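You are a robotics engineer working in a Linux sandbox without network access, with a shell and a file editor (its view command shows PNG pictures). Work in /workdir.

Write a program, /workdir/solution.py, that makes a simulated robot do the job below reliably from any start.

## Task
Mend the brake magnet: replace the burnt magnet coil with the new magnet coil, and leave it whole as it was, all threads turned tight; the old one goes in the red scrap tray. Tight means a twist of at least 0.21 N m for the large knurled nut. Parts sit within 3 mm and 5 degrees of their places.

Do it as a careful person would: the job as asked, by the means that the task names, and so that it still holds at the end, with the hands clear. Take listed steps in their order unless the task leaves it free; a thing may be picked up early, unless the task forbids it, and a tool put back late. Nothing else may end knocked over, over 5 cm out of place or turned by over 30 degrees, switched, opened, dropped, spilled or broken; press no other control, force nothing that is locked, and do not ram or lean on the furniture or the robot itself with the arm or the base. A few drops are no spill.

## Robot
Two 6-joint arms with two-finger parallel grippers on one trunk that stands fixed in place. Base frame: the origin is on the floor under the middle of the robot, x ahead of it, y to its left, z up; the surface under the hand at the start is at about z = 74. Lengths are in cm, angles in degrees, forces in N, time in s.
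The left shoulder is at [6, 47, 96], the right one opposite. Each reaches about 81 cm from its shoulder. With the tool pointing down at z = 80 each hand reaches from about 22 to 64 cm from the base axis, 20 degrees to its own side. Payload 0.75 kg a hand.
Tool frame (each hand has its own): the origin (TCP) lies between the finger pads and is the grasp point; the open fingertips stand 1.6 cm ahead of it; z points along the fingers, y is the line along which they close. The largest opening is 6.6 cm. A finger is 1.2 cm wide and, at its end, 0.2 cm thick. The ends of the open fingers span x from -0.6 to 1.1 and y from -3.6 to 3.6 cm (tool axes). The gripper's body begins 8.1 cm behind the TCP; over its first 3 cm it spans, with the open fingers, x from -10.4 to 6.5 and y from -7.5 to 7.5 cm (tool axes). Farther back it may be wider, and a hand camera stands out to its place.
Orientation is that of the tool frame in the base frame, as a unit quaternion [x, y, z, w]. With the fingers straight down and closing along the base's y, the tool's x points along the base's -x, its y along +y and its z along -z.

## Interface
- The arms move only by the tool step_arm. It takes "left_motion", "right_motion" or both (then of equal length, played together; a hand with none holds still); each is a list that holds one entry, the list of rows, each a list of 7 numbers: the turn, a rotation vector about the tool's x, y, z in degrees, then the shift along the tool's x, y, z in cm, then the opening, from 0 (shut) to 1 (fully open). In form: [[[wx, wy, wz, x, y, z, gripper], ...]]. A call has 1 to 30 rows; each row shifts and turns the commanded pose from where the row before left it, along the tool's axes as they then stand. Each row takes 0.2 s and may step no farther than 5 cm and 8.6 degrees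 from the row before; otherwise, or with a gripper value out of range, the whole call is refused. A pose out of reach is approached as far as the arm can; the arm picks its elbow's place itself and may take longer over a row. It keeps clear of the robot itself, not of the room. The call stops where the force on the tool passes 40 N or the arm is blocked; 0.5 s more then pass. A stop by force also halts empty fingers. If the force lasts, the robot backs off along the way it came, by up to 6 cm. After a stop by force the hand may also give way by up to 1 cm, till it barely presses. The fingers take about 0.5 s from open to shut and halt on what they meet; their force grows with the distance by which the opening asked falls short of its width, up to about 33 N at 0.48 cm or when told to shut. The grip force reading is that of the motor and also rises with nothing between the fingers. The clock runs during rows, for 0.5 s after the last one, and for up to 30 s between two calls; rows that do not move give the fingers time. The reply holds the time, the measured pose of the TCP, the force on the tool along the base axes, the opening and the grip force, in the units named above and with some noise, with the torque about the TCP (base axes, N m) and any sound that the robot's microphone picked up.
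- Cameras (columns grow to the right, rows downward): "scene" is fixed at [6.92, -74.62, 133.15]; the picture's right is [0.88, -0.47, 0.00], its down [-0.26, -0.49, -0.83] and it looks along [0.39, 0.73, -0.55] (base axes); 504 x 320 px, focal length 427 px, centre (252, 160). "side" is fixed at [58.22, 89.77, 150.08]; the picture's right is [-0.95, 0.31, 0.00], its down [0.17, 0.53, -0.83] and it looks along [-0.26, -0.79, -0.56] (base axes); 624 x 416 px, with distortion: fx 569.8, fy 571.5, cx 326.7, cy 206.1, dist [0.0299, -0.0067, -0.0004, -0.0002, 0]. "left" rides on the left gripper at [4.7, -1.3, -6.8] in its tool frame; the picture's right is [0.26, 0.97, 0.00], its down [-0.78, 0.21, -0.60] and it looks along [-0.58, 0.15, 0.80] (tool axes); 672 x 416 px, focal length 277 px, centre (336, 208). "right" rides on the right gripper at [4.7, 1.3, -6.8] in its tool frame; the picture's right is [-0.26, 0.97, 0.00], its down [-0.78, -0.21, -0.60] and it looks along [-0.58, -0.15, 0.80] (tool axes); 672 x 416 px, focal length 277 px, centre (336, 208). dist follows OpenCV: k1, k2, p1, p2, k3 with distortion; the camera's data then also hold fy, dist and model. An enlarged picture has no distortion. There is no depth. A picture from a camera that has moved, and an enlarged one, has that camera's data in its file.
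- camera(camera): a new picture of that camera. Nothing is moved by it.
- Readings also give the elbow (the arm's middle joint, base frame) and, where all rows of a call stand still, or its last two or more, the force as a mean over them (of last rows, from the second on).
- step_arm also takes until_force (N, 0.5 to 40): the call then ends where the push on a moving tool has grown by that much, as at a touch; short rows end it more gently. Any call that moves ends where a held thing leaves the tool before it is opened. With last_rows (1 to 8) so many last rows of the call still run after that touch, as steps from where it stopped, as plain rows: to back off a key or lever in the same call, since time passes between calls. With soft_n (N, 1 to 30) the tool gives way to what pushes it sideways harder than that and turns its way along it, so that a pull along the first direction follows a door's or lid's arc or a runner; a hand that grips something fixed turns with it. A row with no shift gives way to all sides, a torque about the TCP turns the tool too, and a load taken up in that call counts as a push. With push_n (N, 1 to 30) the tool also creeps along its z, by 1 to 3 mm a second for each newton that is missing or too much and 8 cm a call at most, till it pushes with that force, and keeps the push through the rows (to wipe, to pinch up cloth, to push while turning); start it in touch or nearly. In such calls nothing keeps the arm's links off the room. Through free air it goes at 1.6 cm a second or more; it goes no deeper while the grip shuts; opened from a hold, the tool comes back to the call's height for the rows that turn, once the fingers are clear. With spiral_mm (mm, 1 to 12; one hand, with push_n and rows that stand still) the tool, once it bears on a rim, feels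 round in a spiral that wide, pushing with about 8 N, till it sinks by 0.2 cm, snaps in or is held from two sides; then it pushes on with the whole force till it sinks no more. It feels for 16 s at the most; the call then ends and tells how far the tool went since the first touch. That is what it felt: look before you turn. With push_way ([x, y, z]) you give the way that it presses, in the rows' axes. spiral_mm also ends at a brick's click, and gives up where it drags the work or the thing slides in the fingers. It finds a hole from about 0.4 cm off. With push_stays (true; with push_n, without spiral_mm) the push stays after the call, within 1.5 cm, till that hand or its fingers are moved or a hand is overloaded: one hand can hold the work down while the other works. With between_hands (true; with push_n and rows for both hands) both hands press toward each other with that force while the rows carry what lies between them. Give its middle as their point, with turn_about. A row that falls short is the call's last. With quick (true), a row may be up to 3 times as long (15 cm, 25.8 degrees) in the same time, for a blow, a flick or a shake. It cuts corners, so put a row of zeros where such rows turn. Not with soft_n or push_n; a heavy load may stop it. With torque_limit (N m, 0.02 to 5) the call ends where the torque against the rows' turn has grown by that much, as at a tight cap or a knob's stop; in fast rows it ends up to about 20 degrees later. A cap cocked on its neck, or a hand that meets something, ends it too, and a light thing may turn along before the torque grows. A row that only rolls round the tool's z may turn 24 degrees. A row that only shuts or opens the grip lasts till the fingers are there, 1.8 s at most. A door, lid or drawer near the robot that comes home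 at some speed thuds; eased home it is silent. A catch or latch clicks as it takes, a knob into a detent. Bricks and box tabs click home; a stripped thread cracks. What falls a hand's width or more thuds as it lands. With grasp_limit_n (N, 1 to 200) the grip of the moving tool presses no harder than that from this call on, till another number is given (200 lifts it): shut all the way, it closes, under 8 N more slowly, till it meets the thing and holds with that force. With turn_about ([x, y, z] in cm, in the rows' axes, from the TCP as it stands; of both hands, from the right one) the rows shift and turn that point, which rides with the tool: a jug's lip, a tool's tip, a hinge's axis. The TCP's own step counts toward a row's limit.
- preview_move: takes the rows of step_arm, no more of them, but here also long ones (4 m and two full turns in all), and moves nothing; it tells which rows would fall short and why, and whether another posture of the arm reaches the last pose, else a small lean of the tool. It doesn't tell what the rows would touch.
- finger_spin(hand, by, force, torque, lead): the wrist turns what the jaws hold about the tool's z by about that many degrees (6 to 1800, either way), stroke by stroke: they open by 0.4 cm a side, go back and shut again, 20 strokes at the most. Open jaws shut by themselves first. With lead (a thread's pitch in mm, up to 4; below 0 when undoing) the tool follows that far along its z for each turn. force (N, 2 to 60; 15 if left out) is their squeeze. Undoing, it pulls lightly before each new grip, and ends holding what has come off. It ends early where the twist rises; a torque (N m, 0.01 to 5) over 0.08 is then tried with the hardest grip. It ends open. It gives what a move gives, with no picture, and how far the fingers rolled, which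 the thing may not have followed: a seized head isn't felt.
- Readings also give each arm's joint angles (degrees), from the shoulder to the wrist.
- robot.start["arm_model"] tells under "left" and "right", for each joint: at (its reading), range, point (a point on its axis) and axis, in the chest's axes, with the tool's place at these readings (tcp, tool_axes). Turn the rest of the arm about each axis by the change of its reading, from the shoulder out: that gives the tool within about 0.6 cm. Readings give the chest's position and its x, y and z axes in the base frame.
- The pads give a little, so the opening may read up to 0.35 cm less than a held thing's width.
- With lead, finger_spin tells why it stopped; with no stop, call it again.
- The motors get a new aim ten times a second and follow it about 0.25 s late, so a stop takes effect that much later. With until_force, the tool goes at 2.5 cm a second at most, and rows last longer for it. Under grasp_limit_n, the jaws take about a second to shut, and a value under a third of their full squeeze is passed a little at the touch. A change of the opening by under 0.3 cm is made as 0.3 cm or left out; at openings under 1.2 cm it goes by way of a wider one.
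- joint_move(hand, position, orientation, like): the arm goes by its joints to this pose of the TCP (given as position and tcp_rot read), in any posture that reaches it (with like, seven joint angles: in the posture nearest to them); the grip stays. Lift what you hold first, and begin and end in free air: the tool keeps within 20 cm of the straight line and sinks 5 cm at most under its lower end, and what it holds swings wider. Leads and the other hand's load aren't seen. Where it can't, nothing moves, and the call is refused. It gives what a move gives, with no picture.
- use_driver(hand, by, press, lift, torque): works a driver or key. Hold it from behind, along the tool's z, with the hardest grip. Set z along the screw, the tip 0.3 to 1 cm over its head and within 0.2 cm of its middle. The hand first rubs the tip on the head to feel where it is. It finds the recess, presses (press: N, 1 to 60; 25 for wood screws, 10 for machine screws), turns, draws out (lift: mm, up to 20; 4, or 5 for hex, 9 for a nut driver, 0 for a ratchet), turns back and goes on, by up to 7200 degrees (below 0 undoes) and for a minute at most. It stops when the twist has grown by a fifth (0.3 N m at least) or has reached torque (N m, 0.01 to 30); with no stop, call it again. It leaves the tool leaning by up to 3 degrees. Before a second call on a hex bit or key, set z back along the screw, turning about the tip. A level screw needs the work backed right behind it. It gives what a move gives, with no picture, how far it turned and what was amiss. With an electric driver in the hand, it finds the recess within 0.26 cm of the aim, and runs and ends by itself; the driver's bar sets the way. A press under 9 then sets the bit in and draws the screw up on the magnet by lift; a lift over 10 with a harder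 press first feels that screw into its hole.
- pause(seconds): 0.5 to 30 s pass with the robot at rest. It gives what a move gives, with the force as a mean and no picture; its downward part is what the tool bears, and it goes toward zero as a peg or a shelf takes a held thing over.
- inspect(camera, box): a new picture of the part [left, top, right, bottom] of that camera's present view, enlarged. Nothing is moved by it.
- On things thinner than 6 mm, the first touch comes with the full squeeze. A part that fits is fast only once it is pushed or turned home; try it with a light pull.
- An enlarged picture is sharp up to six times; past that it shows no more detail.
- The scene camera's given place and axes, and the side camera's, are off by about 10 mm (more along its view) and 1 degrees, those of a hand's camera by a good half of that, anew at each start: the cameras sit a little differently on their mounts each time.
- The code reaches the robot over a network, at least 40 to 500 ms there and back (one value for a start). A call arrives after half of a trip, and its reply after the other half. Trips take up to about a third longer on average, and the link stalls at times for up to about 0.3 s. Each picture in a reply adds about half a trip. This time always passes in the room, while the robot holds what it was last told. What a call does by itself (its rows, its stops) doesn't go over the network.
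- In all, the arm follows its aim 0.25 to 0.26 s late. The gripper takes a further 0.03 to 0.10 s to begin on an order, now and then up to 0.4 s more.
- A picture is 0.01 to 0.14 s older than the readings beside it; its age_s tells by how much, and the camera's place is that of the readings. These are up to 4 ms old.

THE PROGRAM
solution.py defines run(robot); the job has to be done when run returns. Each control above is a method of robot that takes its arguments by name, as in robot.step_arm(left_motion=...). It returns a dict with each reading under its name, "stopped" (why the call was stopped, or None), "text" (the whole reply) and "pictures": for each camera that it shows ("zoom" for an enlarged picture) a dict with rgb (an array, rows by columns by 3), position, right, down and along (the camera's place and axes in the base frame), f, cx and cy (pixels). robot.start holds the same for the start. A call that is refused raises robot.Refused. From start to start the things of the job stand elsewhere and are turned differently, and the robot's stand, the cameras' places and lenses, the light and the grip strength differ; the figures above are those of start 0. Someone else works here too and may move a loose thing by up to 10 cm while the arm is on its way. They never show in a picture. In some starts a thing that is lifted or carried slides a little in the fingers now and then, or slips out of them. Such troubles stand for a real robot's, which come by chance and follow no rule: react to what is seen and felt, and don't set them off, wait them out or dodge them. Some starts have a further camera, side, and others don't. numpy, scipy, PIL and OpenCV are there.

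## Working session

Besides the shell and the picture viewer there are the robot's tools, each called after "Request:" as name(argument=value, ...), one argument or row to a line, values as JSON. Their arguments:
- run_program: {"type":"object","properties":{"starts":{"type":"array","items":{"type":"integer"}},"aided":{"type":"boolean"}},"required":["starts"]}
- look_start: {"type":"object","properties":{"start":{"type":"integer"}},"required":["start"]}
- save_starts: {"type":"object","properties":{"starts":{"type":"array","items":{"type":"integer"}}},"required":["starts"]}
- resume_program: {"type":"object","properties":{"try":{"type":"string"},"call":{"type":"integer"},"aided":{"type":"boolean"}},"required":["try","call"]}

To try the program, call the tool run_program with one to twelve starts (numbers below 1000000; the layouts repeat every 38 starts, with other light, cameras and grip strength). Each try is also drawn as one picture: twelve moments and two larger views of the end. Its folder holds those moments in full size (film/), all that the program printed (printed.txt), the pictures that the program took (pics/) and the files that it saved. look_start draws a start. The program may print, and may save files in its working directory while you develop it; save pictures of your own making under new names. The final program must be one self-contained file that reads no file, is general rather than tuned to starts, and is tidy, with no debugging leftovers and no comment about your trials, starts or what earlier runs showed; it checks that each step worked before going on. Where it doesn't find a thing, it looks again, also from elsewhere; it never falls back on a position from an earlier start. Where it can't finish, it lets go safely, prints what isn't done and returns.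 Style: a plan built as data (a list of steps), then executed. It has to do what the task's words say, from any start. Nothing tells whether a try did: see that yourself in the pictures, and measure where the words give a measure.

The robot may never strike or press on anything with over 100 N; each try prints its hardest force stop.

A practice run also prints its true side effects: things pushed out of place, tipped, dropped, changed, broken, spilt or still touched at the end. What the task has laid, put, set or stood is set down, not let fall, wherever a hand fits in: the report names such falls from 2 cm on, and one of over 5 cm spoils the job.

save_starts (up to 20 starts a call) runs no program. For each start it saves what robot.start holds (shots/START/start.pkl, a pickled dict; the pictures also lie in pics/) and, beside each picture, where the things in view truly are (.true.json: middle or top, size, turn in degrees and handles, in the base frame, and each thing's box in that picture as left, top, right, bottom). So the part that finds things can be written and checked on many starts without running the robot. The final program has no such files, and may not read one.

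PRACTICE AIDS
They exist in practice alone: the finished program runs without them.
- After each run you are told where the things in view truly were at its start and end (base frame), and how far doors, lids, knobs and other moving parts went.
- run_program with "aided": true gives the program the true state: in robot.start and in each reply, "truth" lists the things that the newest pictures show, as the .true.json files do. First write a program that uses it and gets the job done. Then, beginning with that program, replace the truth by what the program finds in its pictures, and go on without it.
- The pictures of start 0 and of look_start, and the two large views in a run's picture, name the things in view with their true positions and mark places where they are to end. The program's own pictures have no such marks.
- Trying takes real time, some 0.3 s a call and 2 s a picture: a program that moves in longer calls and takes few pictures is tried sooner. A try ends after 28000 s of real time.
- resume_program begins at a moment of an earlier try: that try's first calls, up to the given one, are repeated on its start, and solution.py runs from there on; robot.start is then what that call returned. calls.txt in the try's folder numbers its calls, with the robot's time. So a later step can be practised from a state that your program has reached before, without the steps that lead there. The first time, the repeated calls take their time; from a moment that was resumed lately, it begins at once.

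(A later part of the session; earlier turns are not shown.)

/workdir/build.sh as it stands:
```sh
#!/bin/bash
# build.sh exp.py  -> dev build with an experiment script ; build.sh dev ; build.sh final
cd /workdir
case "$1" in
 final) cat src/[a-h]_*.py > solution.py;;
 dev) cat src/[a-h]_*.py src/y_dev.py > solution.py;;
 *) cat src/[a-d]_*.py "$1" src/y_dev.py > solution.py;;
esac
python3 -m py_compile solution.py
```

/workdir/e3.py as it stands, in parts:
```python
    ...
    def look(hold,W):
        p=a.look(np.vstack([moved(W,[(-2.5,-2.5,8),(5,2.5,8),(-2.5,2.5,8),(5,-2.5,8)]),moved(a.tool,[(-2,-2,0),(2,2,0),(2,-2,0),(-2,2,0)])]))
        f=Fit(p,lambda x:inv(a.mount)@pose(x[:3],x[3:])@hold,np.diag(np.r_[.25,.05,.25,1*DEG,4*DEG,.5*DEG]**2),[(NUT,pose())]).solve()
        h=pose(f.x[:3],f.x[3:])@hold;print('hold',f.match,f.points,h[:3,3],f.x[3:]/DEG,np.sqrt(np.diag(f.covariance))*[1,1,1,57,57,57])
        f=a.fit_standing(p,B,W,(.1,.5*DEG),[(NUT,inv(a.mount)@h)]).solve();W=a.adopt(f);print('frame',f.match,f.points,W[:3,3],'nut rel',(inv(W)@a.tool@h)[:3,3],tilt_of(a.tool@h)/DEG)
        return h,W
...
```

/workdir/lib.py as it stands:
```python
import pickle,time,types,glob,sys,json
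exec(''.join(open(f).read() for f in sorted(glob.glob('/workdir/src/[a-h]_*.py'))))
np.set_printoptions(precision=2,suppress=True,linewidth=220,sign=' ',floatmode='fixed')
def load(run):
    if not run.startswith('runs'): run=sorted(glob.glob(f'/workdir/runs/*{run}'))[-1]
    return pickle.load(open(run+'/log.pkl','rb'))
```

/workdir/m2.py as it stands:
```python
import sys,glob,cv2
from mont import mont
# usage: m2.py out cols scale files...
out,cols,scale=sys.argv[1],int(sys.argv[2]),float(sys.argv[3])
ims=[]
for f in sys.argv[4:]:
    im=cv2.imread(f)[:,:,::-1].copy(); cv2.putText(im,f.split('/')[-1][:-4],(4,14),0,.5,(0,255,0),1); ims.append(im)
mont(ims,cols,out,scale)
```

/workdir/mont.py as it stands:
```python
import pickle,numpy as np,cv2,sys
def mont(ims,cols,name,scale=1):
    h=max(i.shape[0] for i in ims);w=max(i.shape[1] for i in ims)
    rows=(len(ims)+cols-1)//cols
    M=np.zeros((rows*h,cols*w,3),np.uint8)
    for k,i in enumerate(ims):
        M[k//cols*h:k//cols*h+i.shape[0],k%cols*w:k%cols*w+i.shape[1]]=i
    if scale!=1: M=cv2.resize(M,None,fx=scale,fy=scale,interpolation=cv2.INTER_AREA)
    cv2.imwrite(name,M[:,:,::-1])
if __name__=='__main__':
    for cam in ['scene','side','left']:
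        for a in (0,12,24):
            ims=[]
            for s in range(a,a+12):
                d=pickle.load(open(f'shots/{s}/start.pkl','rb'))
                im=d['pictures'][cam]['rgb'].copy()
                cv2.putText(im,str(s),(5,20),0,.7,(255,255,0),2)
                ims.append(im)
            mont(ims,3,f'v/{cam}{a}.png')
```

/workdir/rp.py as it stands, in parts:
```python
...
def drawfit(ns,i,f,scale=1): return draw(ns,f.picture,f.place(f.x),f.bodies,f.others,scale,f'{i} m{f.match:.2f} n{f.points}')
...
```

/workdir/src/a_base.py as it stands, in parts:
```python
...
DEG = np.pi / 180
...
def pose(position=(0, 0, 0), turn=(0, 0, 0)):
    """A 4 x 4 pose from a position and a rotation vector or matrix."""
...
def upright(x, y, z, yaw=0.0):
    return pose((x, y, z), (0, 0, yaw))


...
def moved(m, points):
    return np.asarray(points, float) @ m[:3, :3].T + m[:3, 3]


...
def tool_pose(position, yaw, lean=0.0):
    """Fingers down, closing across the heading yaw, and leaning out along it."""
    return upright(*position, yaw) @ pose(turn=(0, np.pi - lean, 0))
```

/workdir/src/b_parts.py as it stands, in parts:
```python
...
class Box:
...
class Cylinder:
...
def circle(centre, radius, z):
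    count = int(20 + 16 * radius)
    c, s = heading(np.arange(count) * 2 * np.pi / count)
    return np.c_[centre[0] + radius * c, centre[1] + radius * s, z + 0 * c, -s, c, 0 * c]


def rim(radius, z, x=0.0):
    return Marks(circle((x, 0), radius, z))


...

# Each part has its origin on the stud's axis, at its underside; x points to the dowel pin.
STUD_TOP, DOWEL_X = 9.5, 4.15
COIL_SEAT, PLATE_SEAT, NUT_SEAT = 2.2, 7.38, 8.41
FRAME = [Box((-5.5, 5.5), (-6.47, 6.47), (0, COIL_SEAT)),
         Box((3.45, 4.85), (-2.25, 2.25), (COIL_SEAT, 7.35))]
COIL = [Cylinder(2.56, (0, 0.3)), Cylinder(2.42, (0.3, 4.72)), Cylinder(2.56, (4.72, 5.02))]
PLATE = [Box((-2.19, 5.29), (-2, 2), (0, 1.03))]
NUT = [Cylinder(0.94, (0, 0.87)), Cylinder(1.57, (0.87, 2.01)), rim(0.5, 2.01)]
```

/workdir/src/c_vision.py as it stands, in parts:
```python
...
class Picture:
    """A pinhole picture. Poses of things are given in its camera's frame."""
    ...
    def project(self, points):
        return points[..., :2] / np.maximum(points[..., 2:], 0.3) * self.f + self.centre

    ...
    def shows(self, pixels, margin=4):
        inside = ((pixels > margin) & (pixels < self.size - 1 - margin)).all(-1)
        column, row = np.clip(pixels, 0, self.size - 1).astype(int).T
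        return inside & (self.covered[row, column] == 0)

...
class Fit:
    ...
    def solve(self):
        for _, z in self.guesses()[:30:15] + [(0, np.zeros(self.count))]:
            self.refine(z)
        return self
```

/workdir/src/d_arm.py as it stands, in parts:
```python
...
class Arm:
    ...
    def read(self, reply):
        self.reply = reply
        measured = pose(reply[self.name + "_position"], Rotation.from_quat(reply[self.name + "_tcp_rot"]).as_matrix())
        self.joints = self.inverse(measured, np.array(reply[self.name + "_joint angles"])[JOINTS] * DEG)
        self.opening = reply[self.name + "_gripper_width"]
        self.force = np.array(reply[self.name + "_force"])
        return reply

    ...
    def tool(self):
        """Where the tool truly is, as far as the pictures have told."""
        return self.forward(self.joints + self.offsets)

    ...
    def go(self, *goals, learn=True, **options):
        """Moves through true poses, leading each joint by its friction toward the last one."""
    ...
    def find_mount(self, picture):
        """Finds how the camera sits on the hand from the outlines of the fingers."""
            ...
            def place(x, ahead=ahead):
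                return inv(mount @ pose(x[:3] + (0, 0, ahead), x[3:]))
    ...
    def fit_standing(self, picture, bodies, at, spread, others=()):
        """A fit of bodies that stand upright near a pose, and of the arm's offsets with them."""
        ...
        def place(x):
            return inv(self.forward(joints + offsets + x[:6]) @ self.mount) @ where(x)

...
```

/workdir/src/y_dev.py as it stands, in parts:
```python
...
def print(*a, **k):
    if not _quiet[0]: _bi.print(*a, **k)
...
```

```bash
cd /workdir
python3 -c "
from lib import *
s=pickle.load(open('shots/0/start.pkl','rb'))
print(s['arm_model']['left']['range'],s['arm_model']['right']['range'])
for k in range(38):
    s=pickle.load(open(f'shots/{k}/start.pkl','rb'));T={}
    for f in glob.glob(f'shots/{k}/pics/*.true.json'):
        T.update({t['name']:t for t in json.load(open(f))['things']})
    g=lambda n:np.round(T[n]['centre'][:2]).astype(int).tolist() if n in T else None
    print(k,'F',g('brake magnet frame'),int(T['brake magnet frame']['yaw']+90),'C',g('new magnet coil'),'T',g('red scrap tray'),'L',g('leaflet'),int(T['leaflet']['yaw']+90),np.round(s['left_position']).astype(int).tolist(),np.round(s['right_position']).astype(int).tolist(),[n for n in T if n not in ('brake magnet frame','new magnet coil','red scrap tray','leaflet','yoke plate','large knurled nut','burnt magnet coil','scrap')])
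"
cat > e4.py <<'EOF'
def run(robot):
    arms=sorted((Arm(robot,h) for h in ('left','right')),key=lambda a:a.side*a.tool[1,3])
    for a in arms: a.go(tool_pose((24,19*a.side,106),0),pace=4,rest=1);a.look()
    for a in arms: a.go(tool_pose((35,19*a.side,108),0,15*DEG),pace=4,rest=1);a.look()
EOF
./build.sh e4.py
```

```text
[[-175.0, 175.0], [-104.0, 70.0], [0.0, 0.0], [2.0, 178.0], [-175.0, 175.0], [-105.0, 126.0], [-175.0, 175.0]] [[-175.0, 175.0], [-104.0, 70.0], [0.0, 0.0], [2.0, 178.0], [-175.0, 175.0], [-105.0, 126.0], [-175.0, 175.0]]
0 F [37, -5] -9 C [35, -35] T [40, 17] L [55, -18] 0 [35, 6, 99] [40, -24, 103] []
1 F [40, -4] 83 C [45, -30] T [40, 22] L [61, 4] 3 [33, 12, 99] [37, -19, 102] []
2 F [35, -8] 7 C [38, -25] T [40, 27] L [60, -6] -2 [28, 7, 105] [34, -24, 108] []
3 F [37, -10] 7 C [43, -27] T [40, 17] L [59, -8] 1 [34, 8, 99] [39, -28, 108] []
Traceback (most recent call last):
  File "<string>", line 10, in <module>
    print(k,'F',g('brake magnet frame'),int(T['brake magnet frame']['yaw']+90),'C',g('new magnet coil'),'T',g('red scrap tray'),'L',g('leaflet'),int(T['leaflet']['yaw']+90),np.round(s['left_position']).astype(int).tolist(),np.round(s['right_position']).astype(int).tolist(),[n for n in T if n not in ('brake magnet frame','new magnet coil','red scrap tray','leaflet','yoke plate','large knurled nut','burnt magnet coil','scrap')])
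                                                                                                                                                     ~^^^^^^^^^^^
KeyError: 'leaflet'
```

Request:
run_program(
  starts=[0,1,2,6,9,11,17,18,25,34,35,36],
  aided=true,
)

```text
start 0: the program ran to its end; ended at 7 s after 8 calls; force stops 0; side effects: none; picture: runs/011_start0/film.png
truly, at the start (base frame, cm): brake magnet frame middle [36.7, -4.9, 78.7], turned -99.0 degrees; new magnet coil middle [35.1, -34.6, 76.5], turned 129.0 degrees; yoke plate middle [38.2, -5.2, 81.8], turned -99.0 degrees; large knurled nut middle [36.7, -4.9, 83.4], turned -99.0 degrees; burnt magnet coil middle [36.7, -4.9, 78.7], turned -99.0 degrees; scrap top [39.5, 17.0, 74.4], turned -90.0 degrees; leaflet middle [55.3, -17.5, 87.3], turned -90.0 degrees; red scrap tray middle [39.5, 17.0, 75.5], turned -90.0 degrees
truly, at the end (base frame, cm): brake magnet frame middle [36.7, -4.9, 78.7], turned -99.0 degrees; new magnet coil middle [35.1, -34.6, 76.5], turned 129.0 degrees; yoke plate middle [38.2, -5.2, 81.8], turned -99.0 degrees; large knurled nut middle [36.7, -4.9, 83.4], turned -99.0 degrees; burnt magnet coil middle [36.7, -4.9, 78.7], turned -99.0 degrees; scrap top [39.5, 17.0, 74.4], turned -90.0 degrees; leaflet middle [55.3, -17.5, 87.3], turned -90.0 degrees; red scrap tray middle [39.5, 17.0, 75.5], turned -90.0 degrees

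start 1: the program ran to its end; ended at 6 s after 8 calls; force stops 0; side effects: none; picture: runs/011_start1/film.png
truly, at the start (base frame, cm): brake magnet frame middle [39.7, -4.2, 78.7], turned -7.0 degrees; new magnet coil middle [44.8, -29.6, 76.5], turned -97.0 degrees; yoke plate middle [39.9, -2.6, 81.8], turned -7.0 degrees; large knurled nut middle [39.7, -4.2, 83.4], turned -7.0 degrees; burnt magnet coil middle [39.7, -4.2, 78.7], turned -7.0 degrees; scrap top [39.5, 22.0, 74.4], turned -90.0 degrees; red scrap tray middle [39.5, 22.0, 75.5], turned -90.0 degrees; leaflet middle [60.7, 3.6, 87.3], turned -87.0 degrees
truly, at the end (base frame, cm): brake magnet frame middle [39.7, -4.2, 78.7], turned -7.0 degrees; new magnet coil middle [44.8, -29.6, 76.5], turned -97.0 degrees; yoke plate middle [39.9, -2.6, 81.8], turned -7.0 degrees; large knurled nut middle [39.7, -4.2, 83.4], turned -7.0 degrees; burnt magnet coil middle [39.7, -4.2, 78.7], turned -7.0 degrees; scrap top [39.5, 22.0, 74.4], turned -90.0 degrees; red scrap tray middle [39.5, 22.0, 75.5], turned -90.0 degrees; leaflet middle [60.7, 3.6, 87.3], turned -87.0 degrees

start 2: the program ran to its end; ended at 9 s after 8 calls; force stops 0; side effects: none; picture: runs/011_start2/film.png
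truly, at the start (base frame, cm): brake magnet frame middle [34.7, -8.5, 78.7], turned -83.0 degrees; new magnet coil middle [37.5, -24.9, 76.5], turned 160.0 degrees; yoke plate middle [36.3, -8.3, 81.8], turned -83.0 degrees; large knurled nut middle [34.7, -8.5, 83.4], turned -83.0 degrees; burnt magnet coil middle [34.7, -8.5, 78.7], turned -83.0 degrees; scrap top [39.5, 27.0, 74.4], turned -90.0 degrees; red scrap tray middle [39.5, 27.0, 75.5], turned -90.0 degrees; leaflet middle [59.7, -6.1, 87.3], turned -92.0 degrees
truly, at the end (base frame, cm): brake magnet frame middle [34.7, -8.5, 78.7], turned -83.0 degrees; new magnet coil middle [37.5, -24.9, 76.5], turned 160.0 degrees; yoke plate middle [36.3, -8.3, 81.8], turned -83.0 degrees; large knurled nut middle [34.7, -8.5, 83.4], turned -83.0 degrees; burnt magnet coil middle [34.7, -8.5, 78.7], turned -83.0 degrees; scrap top [39.5, 27.0, 74.4], turned -90.0 degrees; red scrap tray middle [39.5, 27.0, 75.5], turned -90.0 degrees; leaflet middle [59.7, -6.1, 87.3], turned -92.0 degrees

start 6: the program ran to its end; ended at 7 s after 8 calls; force stops 0; side effects: none; picture: runs/011_start6/film.png
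truly, at the start (base frame, cm): brake magnet frame middle [38.0, -18.2, 78.7], turned -53.0 degrees; new magnet coil middle [52.9, -10.3, 76.5], turned 170.0 degrees; yoke plate middle [39.2, -17.3, 81.8], turned -53.0 degrees; large knurled nut middle [38.0, -18.2, 83.4], turned -53.0 degrees; burnt magnet coil middle [38.0, -18.2, 78.7], turned -53.0 degrees; scrap top [44.5, 22.0, 74.4], turned -90.0 degrees; red scrap tray middle [44.5, 22.0, 75.5], turned -90.0 degrees; leaflet middle [68.3, -5.0, 87.3], turned -90.0 degrees; magnet wire reel middle [68.5, -51.0, 79.8], turned 0.0 degrees
truly, at the end (base frame, cm): brake magnet frame middle [38.0, -18.2, 78.7], turned -53.0 degrees; new magnet coil middle [52.9, -10.3, 76.5], turned 170.0 degrees; yoke plate middle [39.2, -17.3, 81.8], turned -53.0 degrees; large knurled nut middle [38.0, -18.2, 83.4], turned -53.0 degrees; burnt magnet coil middle [38.0, -18.2, 78.7], turned -53.0 degrees; scrap top [44.5, 22.0, 74.4], turned -90.0 degrees; red scrap tray middle [44.5, 22.0, 75.5], turned -90.0 degrees; leaflet middle [68.3, -5.0, 87.3], turned -90.0 degrees

start 9: the program ran to its end; ended at 8 s after 8 calls; force stops 0; side effects: none; picture: runs/011_start9/film.png
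truly, at the start (base frame, cm): brake magnet frame middle [42.6, -3.1, 78.7], turned -62.0 degrees; new magnet coil middle [36.8, 14.3, 76.5], turned -33.0 degrees; yoke plate middle [44.0, -2.4, 81.8], turned -62.0 degrees; large knurled nut middle [42.6, -3.1, 83.4], turned -62.0 degrees; burnt magnet coil middle [42.6, -3.1, 78.7], turned -62.0 degrees; scrap top [39.5, 32.0, 74.4], turned -90.0 degrees; red scrap tray middle [39.5, 32.0, 75.5], turned -90.0 degrees; leaflet middle [62.7, 2.7, 87.3], turned -89.0 degrees
truly, at the end (base frame, cm): brake magnet frame middle [42.6, -3.1, 78.7], turned -62.0 degrees; new magnet coil middle [36.8, 14.3, 76.5], turned -33.0 degrees; yoke plate middle [44.0, -2.4, 81.8], turned -62.0 degrees; large knurled nut middle [42.6, -3.1, 83.4], turned -62.0 degrees; burnt magnet coil middle [42.6, -3.1, 78.7], turned -62.0 degrees; scrap top [39.5, 32.0, 74.4], turned -90.0 degrees; red scrap tray middle [39.5, 32.0, 75.5], turned -90.0 degrees; leaflet middle [62.7, 2.7, 87.3], turned -89.0 degrees

start 11: the program ran to its end; ended at 7 s after 8 calls; force stops 0; side effects: none; picture: runs/011_start11/film.png
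truly, at the start (base frame, cm): brake magnet frame middle [46.3, 4.2, 78.7], turned -39.0 degrees; new magnet coil middle [52.3, -13.1, 76.5], turned -135.0 degrees; yoke plate middle [47.3, 5.4, 81.8], turned -39.0 degrees; large knurled nut middle [46.3, 4.2, 83.4], turned -39.0 degrees; burnt magnet coil middle [46.3, 4.2, 78.7], turned -39.0 degrees; scrap top [49.5, 27.0, 74.4], turned -90.0 degrees; red scrap tray middle [49.5, 27.0, 75.5], turned -90.0 degrees
truly, at the end (base frame, cm): brake magnet frame middle [46.3, 4.2, 78.7], turned -39.0 degrees; new magnet coil middle [52.3, -13.1, 76.5], turned -135.0 degrees; yoke plate middle [47.3, 5.4, 81.8], turned -39.0 degrees; large knurled nut middle [46.3, 4.2, 83.4], turned -39.0 degrees; burnt magnet coil middle [46.3, 4.2, 78.7], turned -39.0 degrees; scrap top [49.5, 27.0, 74.4], turned -90.0 degrees; red scrap tray middle [49.5, 27.0, 75.5], turned -90.0 degrees

start 17: the program ran to its end; ended at 7 s after 8 calls; force stops 0; side effects: none; picture: runs/011_start17/film.png
truly, at the start (base frame, cm): brake magnet frame middle [45.1, -2.8, 78.7], turned -78.0 degrees; new magnet coil middle [41.3, -24.2, 76.5], turned 34.0 degrees; yoke plate middle [46.6, -2.5, 81.8], turned -78.0 degrees; large knurled nut middle [45.1, -2.8, 83.4], turned -78.0 degrees; burnt magnet coil middle [45.1, -2.8, 78.7], turned -78.0 degrees; scrap top [44.5, 32.0, 74.4], turned -90.0 degrees; red scrap tray middle [44.5, 32.0, 75.5], turned -90.0 degrees; leaflet middle [64.6, -6.5, 87.3], turned -94.0 degrees
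truly, at the end (base frame, cm): brake magnet frame middle [45.1, -2.8, 78.7], turned -78.0 degrees; new magnet coil middle [41.3, -24.2, 76.5], turned 34.0 degrees; yoke plate middle [46.6, -2.5, 81.8], turned -78.0 degrees; large knurled nut middle [45.1, -2.8, 83.4], turned -78.0 degrees; burnt magnet coil middle [45.1, -2.8, 78.7], turned -78.0 degrees; scrap top [44.5, 32.0, 74.4], turned -90.0 degrees; red scrap tray middle [44.5, 32.0, 75.5], turned -90.0 degrees; leaflet middle [64.6, -6.5, 87.3], turned -94.0 degrees

start 18: the program ran to its end; ended at 7 s after 8 calls; force stops 0; side effects: none; picture: runs/011_start18/film.png
truly, at the start (base frame, cm): brake magnet frame middle [42.3, -10.2, 78.7], turned -91.0 degrees; new magnet coil middle [39.8, 6.4, 76.5], turned 71.0 degrees; yoke plate middle [43.8, -10.2, 81.8], turned -91.0 degrees; large knurled nut middle [42.3, -10.2, 83.4], turned -91.0 degrees; burnt magnet coil middle [42.3, -10.2, 78.7], turned -91.0 degrees; scrap top [39.5, 22.0, 74.4], turned -90.0 degrees; red scrap tray middle [39.5, 22.0, 75.5], turned -90.0 degrees; leaflet middle [60.4, -6.1, 87.3], turned -91.0 degrees
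truly, at the end (base frame, cm): brake magnet frame middle [42.3, -10.2, 78.7], turned -91.0 degrees; new magnet coil middle [39.8, 6.4, 76.5], turned 71.0 degrees; yoke plate middle [43.8, -10.2, 81.8], turned -91.0 degrees; large knurled nut middle [42.3, -10.2, 83.4], turned -91.0 degrees; burnt magnet coil middle [42.3, -10.2, 78.7], turned -91.0 degrees; scrap top [39.5, 22.0, 74.4], turned -90.0 degrees; red scrap tray middle [39.5, 22.0, 75.5], turned -90.0 degrees; leaflet middle [60.4, -6.1, 87.3], turned -91.0 degrees

start 25: the program ran to its end; ended at 7 s after 8 calls; force stops 0; side effects: none; picture: runs/011_start25/film.png
truly, at the start (base frame, cm): brake magnet frame middle [47.1, 9.4, 78.7], turned -69.0 degrees; new magnet coil middle [52.0, -7.2, 76.5], turned 126.0 degrees; yoke plate middle [48.5, 10.0, 81.8], turned -69.0 degrees; large knurled nut middle [47.1, 9.4, 83.4], turned -69.0 degrees; burnt magnet coil middle [47.1, 9.4, 78.7], turned -69.0 degrees; scrap top [44.5, 32.0, 74.4], turned -90.0 degrees; red scrap tray middle [44.5, 32.0, 75.5], turned -90.0 degrees; leaflet middle [67.9, 6.4, 87.3], turned -90.0 degrees
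truly, at the end (base frame, cm): brake magnet frame middle [47.1, 9.4, 78.7], turned -69.0 degrees; new magnet coil middle [52.0, -7.2, 76.5], turned 126.0 degrees; yoke plate middle [48.5, 10.0, 81.8], turned -69.0 degrees; large knurled nut middle [47.1, 9.4, 83.4], turned -69.0 degrees; burnt magnet coil middle [47.1, 9.4, 78.7], turned -69.0 degrees; scrap top [44.5, 32.0, 74.4], turned -90.0 degrees; red scrap tray middle [44.5, 32.0, 75.5], turned -90.0 degrees; leaflet middle [67.9, 6.4, 87.3], turned -90.0 degrees

start 34: the program ran to its end; ended at 7 s after 8 calls; force stops 0; side effects: none; picture: runs/011_start34/film.png
truly, at the start (base frame, cm): brake magnet frame middle [39.2, -13.5, 78.7], turned -89.0 degrees; new magnet coil middle [50.5, -12.4, 76.5], turned -146.0 degrees; yoke plate middle [40.8, -13.5, 81.8], turned -89.0 degrees; large knurled nut middle [39.2, -13.5, 83.4], turned -89.0 degrees; burnt magnet coil middle [39.2, -13.5, 78.7], turned -89.0 degrees; scrap top [44.5, 12.0, 74.4], turned -90.0 degrees; red scrap tray middle [44.5, 12.0, 75.5], turned -90.0 degrees; leaflet middle [68.1, -9.6, 87.3], turned -90.0 degrees
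truly, at the end (base frame, cm): brake magnet frame middle [39.2, -13.5, 78.7], turned -89.0 degrees; new magnet coil middle [50.5, -12.4, 76.5], turned -146.0 degrees; yoke plate middle [40.8, -13.5, 81.8], turned -89.0 degrees; large knurled nut middle [39.2, -13.5, 83.4], turned -89.0 degrees; burnt magnet coil middle [39.2, -13.5, 78.7], turned -89.0 degrees; scrap top [44.5, 12.0, 74.4], turned -90.0 degrees; red scrap tray middle [44.5, 12.0, 75.5], turned -90.0 degrees; leaflet middle [68.1, -9.6, 87.3], turned -90.0 degrees

start 35: the program ran to its end; ended at 6 s after 8 calls; force stops 0; side effects: none; picture: runs/011_start35/film.png
truly, at the start (base frame, cm): brake magnet frame middle [47.1, -4.1, 78.7], turned -128.0 degrees; new magnet coil middle [53.6, -32.0, 76.5], turned -70.0 degrees; yoke plate middle [48.3, -5.1, 81.8], turned -128.0 degrees; large knurled nut middle [47.1, -4.1, 83.4], turned -128.0 degrees; burnt magnet coil middle [47.1, -4.1, 78.7], turned -128.0 degrees; scrap top [49.5, 17.0, 74.4], turned -90.0 degrees; red scrap tray middle [49.5, 17.0, 75.5], turned -90.0 degrees; leaflet middle [70.3, -20.3, 87.3], turned -94.0 degrees
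truly, at the end (base frame, cm): brake magnet frame middle [47.1, -4.1, 78.7], turned -128.0 degrees; new magnet coil middle [53.6, -32.0, 76.5], turned -70.0 degrees; yoke plate middle [48.3, -5.1, 81.8], turned -128.0 degrees; large knurled nut middle [47.1, -4.1, 83.4], turned -128.0 degrees; burnt magnet coil middle [47.1, -4.1, 78.7], turned -128.0 degrees; scrap top [49.5, 17.0, 74.4], turned -90.0 degrees; red scrap tray middle [49.5, 17.0, 75.5], turned -90.0 degrees; leaflet middle [70.3, -20.3, 87.3], turned -94.0 degrees

start 36: the program ran to its end; ended at 8 s after 8 calls; force stops 0; side effects: none; picture: runs/011_start36/film.png
truly, at the start (base frame, cm): brake magnet frame middle [44.1, 6.7, 78.7], turned -85.0 degrees; new magnet coil middle [58.0, -17.3, 76.5], turned -107.0 degrees; yoke plate middle [45.6, 6.9, 81.8], turned -85.0 degrees; large knurled nut middle [44.1, 6.7, 83.4], turned -85.0 degrees; burnt magnet coil middle [44.1, 6.7, 78.7], turned -85.0 degrees; scrap top [44.5, 37.0, 74.4], turned -90.0 degrees; red scrap tray middle [44.5, 37.0, 75.5], turned -90.0 degrees; leaflet middle [64.1, 10.6, 87.3], turned -91.0 degrees
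truly, at the end (base frame, cm): brake magnet frame middle [44.1, 6.7, 78.7], turned -85.0 degrees; new magnet coil middle [58.0, -17.3, 76.5], turned -107.0 degrees; yoke plate middle [45.6, 6.9, 81.8], turned -85.0 degrees; large knurled nut middle [44.1, 6.7, 83.4], turned -85.0 degrees; burnt magnet coil middle [44.1, 6.7, 78.7], turned -85.0 degrees; scrap top [44.5, 37.0, 74.4], turned -90.0 degrees; leaflet middle [64.1, 10.6, 87.3], turned -91.0 degrees; red scrap tray middle [44.5, 37.0, 75.5], turned -90.0 degrees
```

```bash
cd /workdir; python3 m2.py v/a.png 4 0.6 $(for s in 0 6 9 34 35 36; do ls runs/011_start$s/pics/*.png | grep -v 000_; done)
```

```text
(no output)
```

View /workdir/v/a.png

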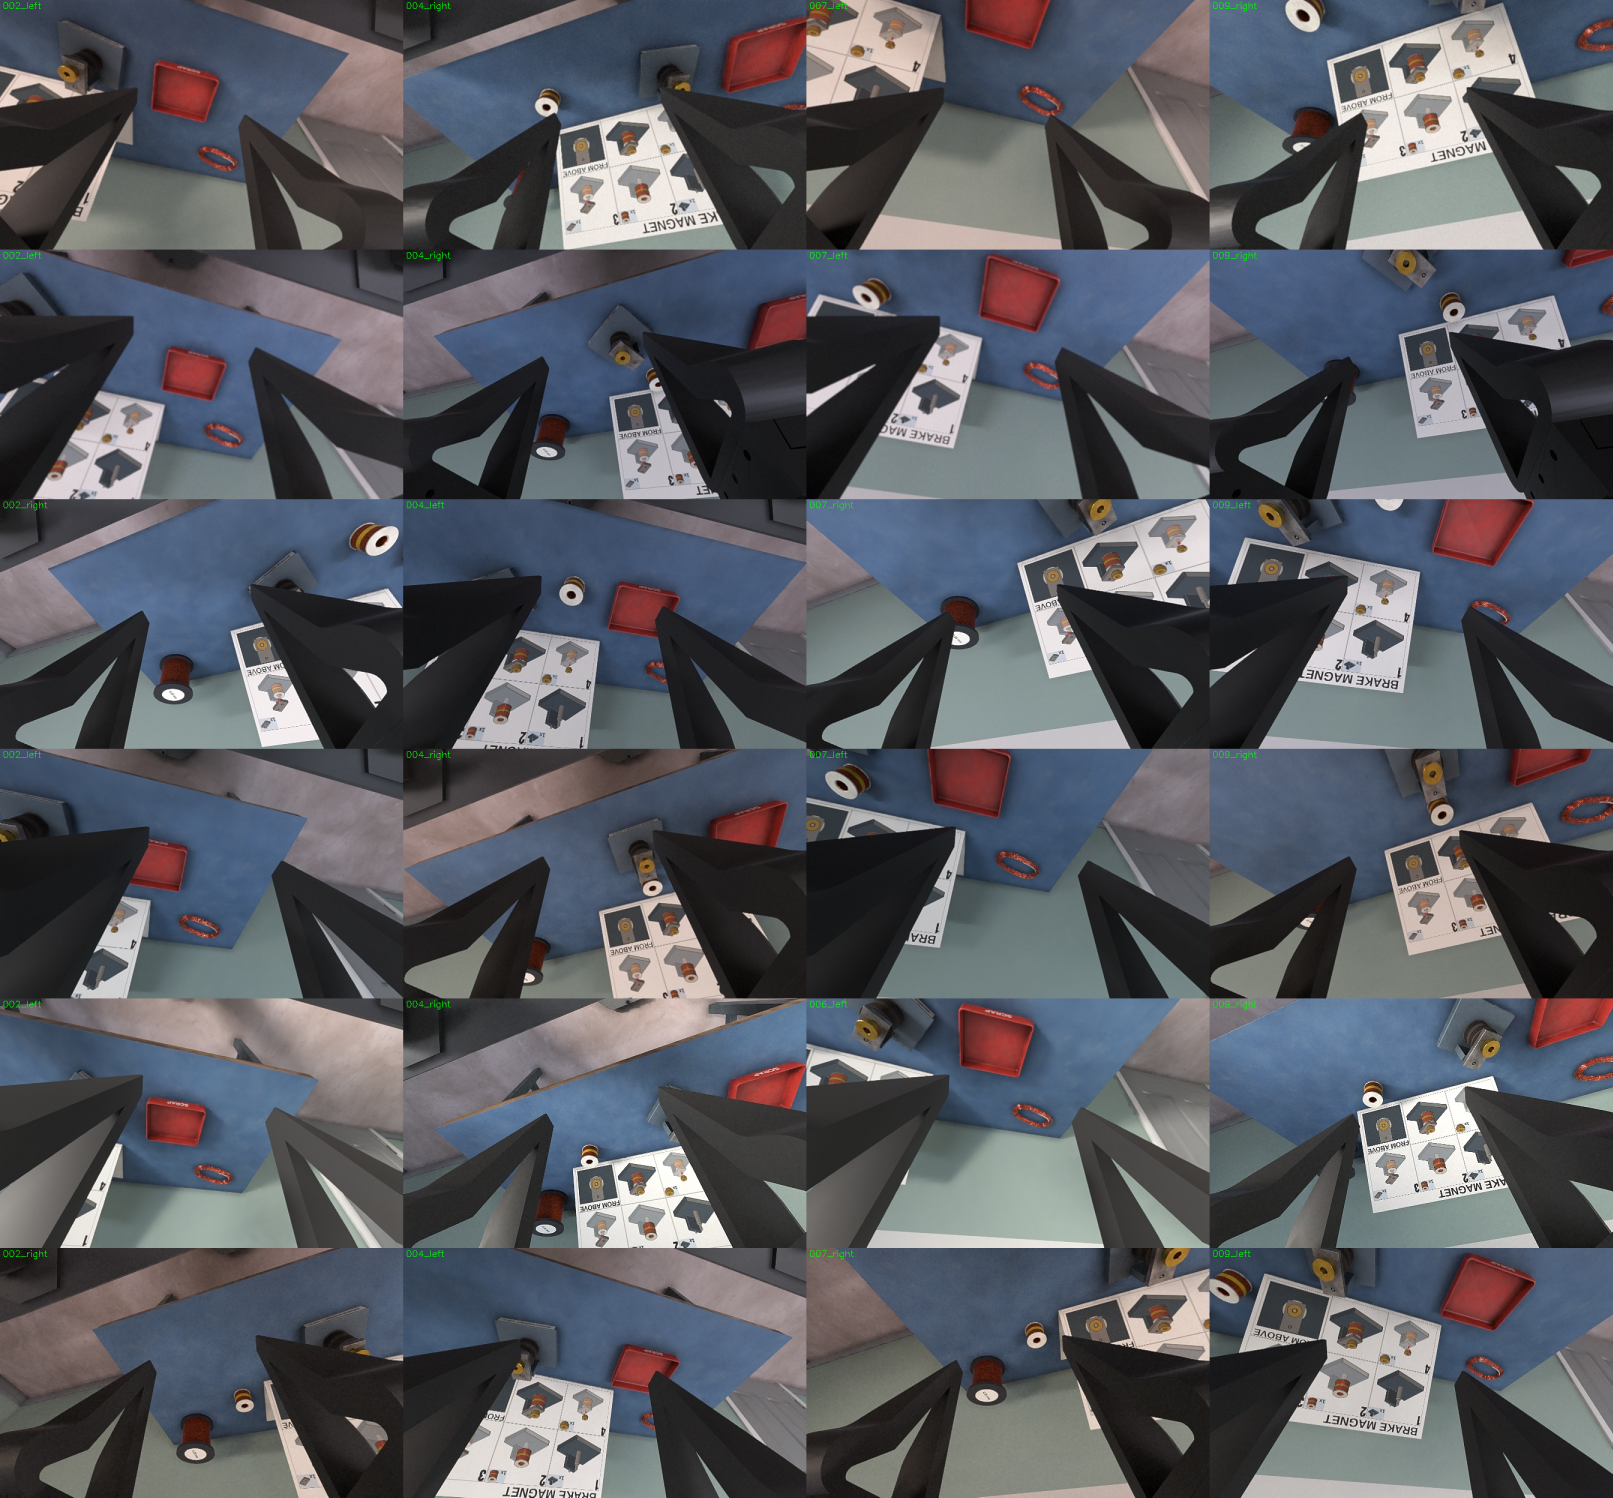

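```bash
cd /workdir && python3 - <<'EOF'
s=open('src/b_parts.py').read()
i=s.index('# Each part has its origin')
s=s[:i]+'''# Each part has its origin on the stud's axis, at its underside; x points to the dowel pin.
STUD_TOP, DOWEL_X = 9.5, 4.1
COIL_SEAT, PLATE_SEAT, NUT_SEAT = 2.2, 7.38, 8.41
FRAME = [Box((-5.5, 5.5), (-6.47, 6.47), (0, 2.2)), Box((3.45, 4.85), (-2.25, 2.25), (2.2, 7.35)),
         Cylinder(0.9, (2.2, 7.05)), Cylinder(0.5, (7.38, 9.42))]
COIL = [Cylinder(2.59, (0, 0.3)), Cylinder(2.42, (0.3, 4.72)), Cylinder(2.59, (4.72, 5.02)), rim(1.01, 5.02)]
PLATE = [Box((-2.19, 5.29), (-2, 2), (0, 1.03)), rim(0.54, 1.03), rim(0.32, 1.03, DOWEL_X)]
NUT = [Cylinder(0.94, (0, 0.87)), Cylinder(1.57, (0.87, 2.01)), rim(0.5, 2.01)]
TRAY = [Box((-6.5, 6.5), (-7.5, 7.5), (0, 3))]

'''
open('src/b_parts.py','w').write(s)
EOF
cat > t11.py <<'EOF'
from lib import *
from mont import mont
import rp
class R: pass
rows=[];ims=[]
ALL=[(FRAME,pose()),(COIL,pose((0,0,2.2))),(PLATE,pose((0,0,7.38))),(NUT,pose((0,0,8.41)))]
def ring(r,z,x=0): return circle((x,0),r,z)[:,:3]
for d in sorted(glob.glob('runs/011_*')):
    log=load(d);r=R();r.start=log[0][2];T={}
    for e in log: T.update({t['name']:t for t in e[2].get('truth',[])})
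    for h in ('left','right'):
        a=Arm(r,h);a.find_mount(Picture(r.start['pictures'][h]));bench=None
        for n,k,rep in log[1:]+log[:1]:
            if n=='step_arm': a.read(rep)
            if n=='start': a.read(rep)
            if h in rep.get('pictures',{}):
                a.robot=type('X',(),{'camera':staticmethod(lambda **k:rep)});p=a.look()
                def col(P):
                    px=p.project(P);ok=p.shows(px)&(P[:,2]>1)
                    if ok.mean()<.3: return None
                    return np.log(p.rgb[px[ok,1].astype(int),px[ok,0].astype(int)]+5.)
                g=np.array([(x,y,74) for x in range(28,52) for y in range(-40,40)],float)
                c=col(moved(inv(a.tool@a.mount),g))
                if bench is None: bench=np.median(c,0);rows.append(('abs',bench));[rows.append(('bench',x-bench)) for x in c[::40]]
                for name,B,spots in (('brake magnet frame',ALL,{'nut':ring(1.1,10.42),'plate':ring(.5,8.41,3),'base':np.array([(x,y,2.2) for x in (-4.5,-3.5) for y in (-5,-4,4,5)]),'burnt':ring(2.42,4.5)}),('new magnet coil',[(COIL,pose())],{'new':ring(1.8,5.02)}),('red scrap tray',[(TRAY,pose())],{'tray':ring(3,.4)})):
                    t=T[name];W=upright(*t['centre'][:2],74,(t['yaw']+90)*DEG)
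                    f=a.fit_standing(p,B,W,(.1,1*DEG)).solve()
                    if f.points>60:
                        rows.append(('m '+name,np.array([f.match,f.points,0])))
                        if 'tray' in name and len(ims)<6 and f.points>200: ims.append(rp.drawfit(globals(),0,f))
                    if f.match>.45 and f.points>100:
                        for s,P in spots.items():
                            P=moved(f.place(f.x),P)
                            if s=='burnt': P=P[np.argsort(norm(P,axis=1))[:10]]
                            c=col(P)
                            if c is not None: rows.append((s,np.median(c,0)-bench))
pickle.dump(rows,open('d11.pkl','wb'))
for s in dict(rows):
    v=np.array([x for n,x in rows if n==s])
    if s[0]!='m': v=np.c_[v[:,0]-v[:,1],v[:,2]-v[:,1],v[:,1]]
    print(s,len(v));print(np.percentile(v,[0,5,25,50,75,95,100],axis=0).T)
mont(ims,3,'v/a.png',.8)
EOF
time python3 t11.py
```

```text
abs 24
[[-0.23 -0.22 -0.19 -0.15 -0.12 -0.08  0.00]
 [ 0.13  0.16  0.18  0.21  0.25  0.27  0.28]
 [ 4.30  4.33  4.42  4.50  4.60  4.65  4.80]]
bench 704
[[-0.18 -0.13 -0.06 -0.02  0.02  1.05  1.78]
 [-2.29 -0.28 -0.02  0.01  0.02  0.05  0.11]
 [-3.03 -0.68 -0.11  0.01  0.08  0.22  1.09]]
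m brake magnet frame 64
[[   0.12    0.25    0.71    0.75    0.80    0.90    0.95]
 [  82.00  109.20  410.50  585.50  754.50  872.50  927.00]
 [   0.00    0.00    0.00    0.00    0.00    0.00    0.00]]
nut 38
[[ 0.35  0.36  0.41  0.44  0.47  0.49  0.49]
 [-1.16 -1.15 -1.13 -1.12 -1.10 -1.08 -1.02]
 [-0.03  0.08  0.16  0.23  0.34  0.39  0.45]]
plate 36
[[ 0.14  0.18  0.23  0.27  0.30  0.44  0.49]
 [-1.09 -0.91 -0.50 -0.28 -0.25 -0.21 -0.20]
 [-0.14 -0.11  0.00  0.06  0.15  0.29  0.48]]
base 42
[[-0.03 -0.01  0.06  0.08  0.11  0.13  0.21]
 [-0.44 -0.24 -0.13 -0.12 -0.11 -0.09 -0.07]
 [-0.36 -0.24 -0.13 -0.07 -0.01  0.04  0.11]]
burnt 42
[[ 0.08  0.19  0.23  0.24  0.27  0.29  0.31]
 [-0.28 -0.27 -0.25 -0.23 -0.20 -0.18 -0.13]
 [-1.35 -1.30 -1.18 -1.08 -0.92 -0.72 -0.45]]
m red scrap tray 55
[[   0.11    0.60    0.67    0.80    0.85    0.90    0.92]
 [  70.00   94.80  173.50  342.00  409.00  465.00  465.00]
 [   0.00    0.00    0.00    0.00    0.00    0.00    0.00]]
tray 44
[[ 0.93  0.96  1.00  1.03  1.07  1.11  1.14]
 [-0.31 -0.29 -0.28 -0.27 -0.25 -0.24 -0.23]
 [-0.56 -0.54 -0.42 -0.33 -0.24 -0.14 -0.09]]
m new magnet coil 45
[[   0.18    0.48    0.63    0.71    0.75    0.81    0.89]
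 [  62.00  133.60  242.00  259.00  265.00  267.80  269.00]
 [   0.00    0.00    0.00    0.00    0.00    0.00    0.00]]
new 42
[[ 0.11  0.12  0.20  0.23  0.24  0.25  0.44]
 [-1.08 -0.30 -0.29 -0.28 -0.27 -0.23 -0.22]
 [ 0.21  0.67  0.73  0.79  0.86  0.98  1.05]]
real	1m4.049s
user	1m46.393s
sys	0m0.775s
```

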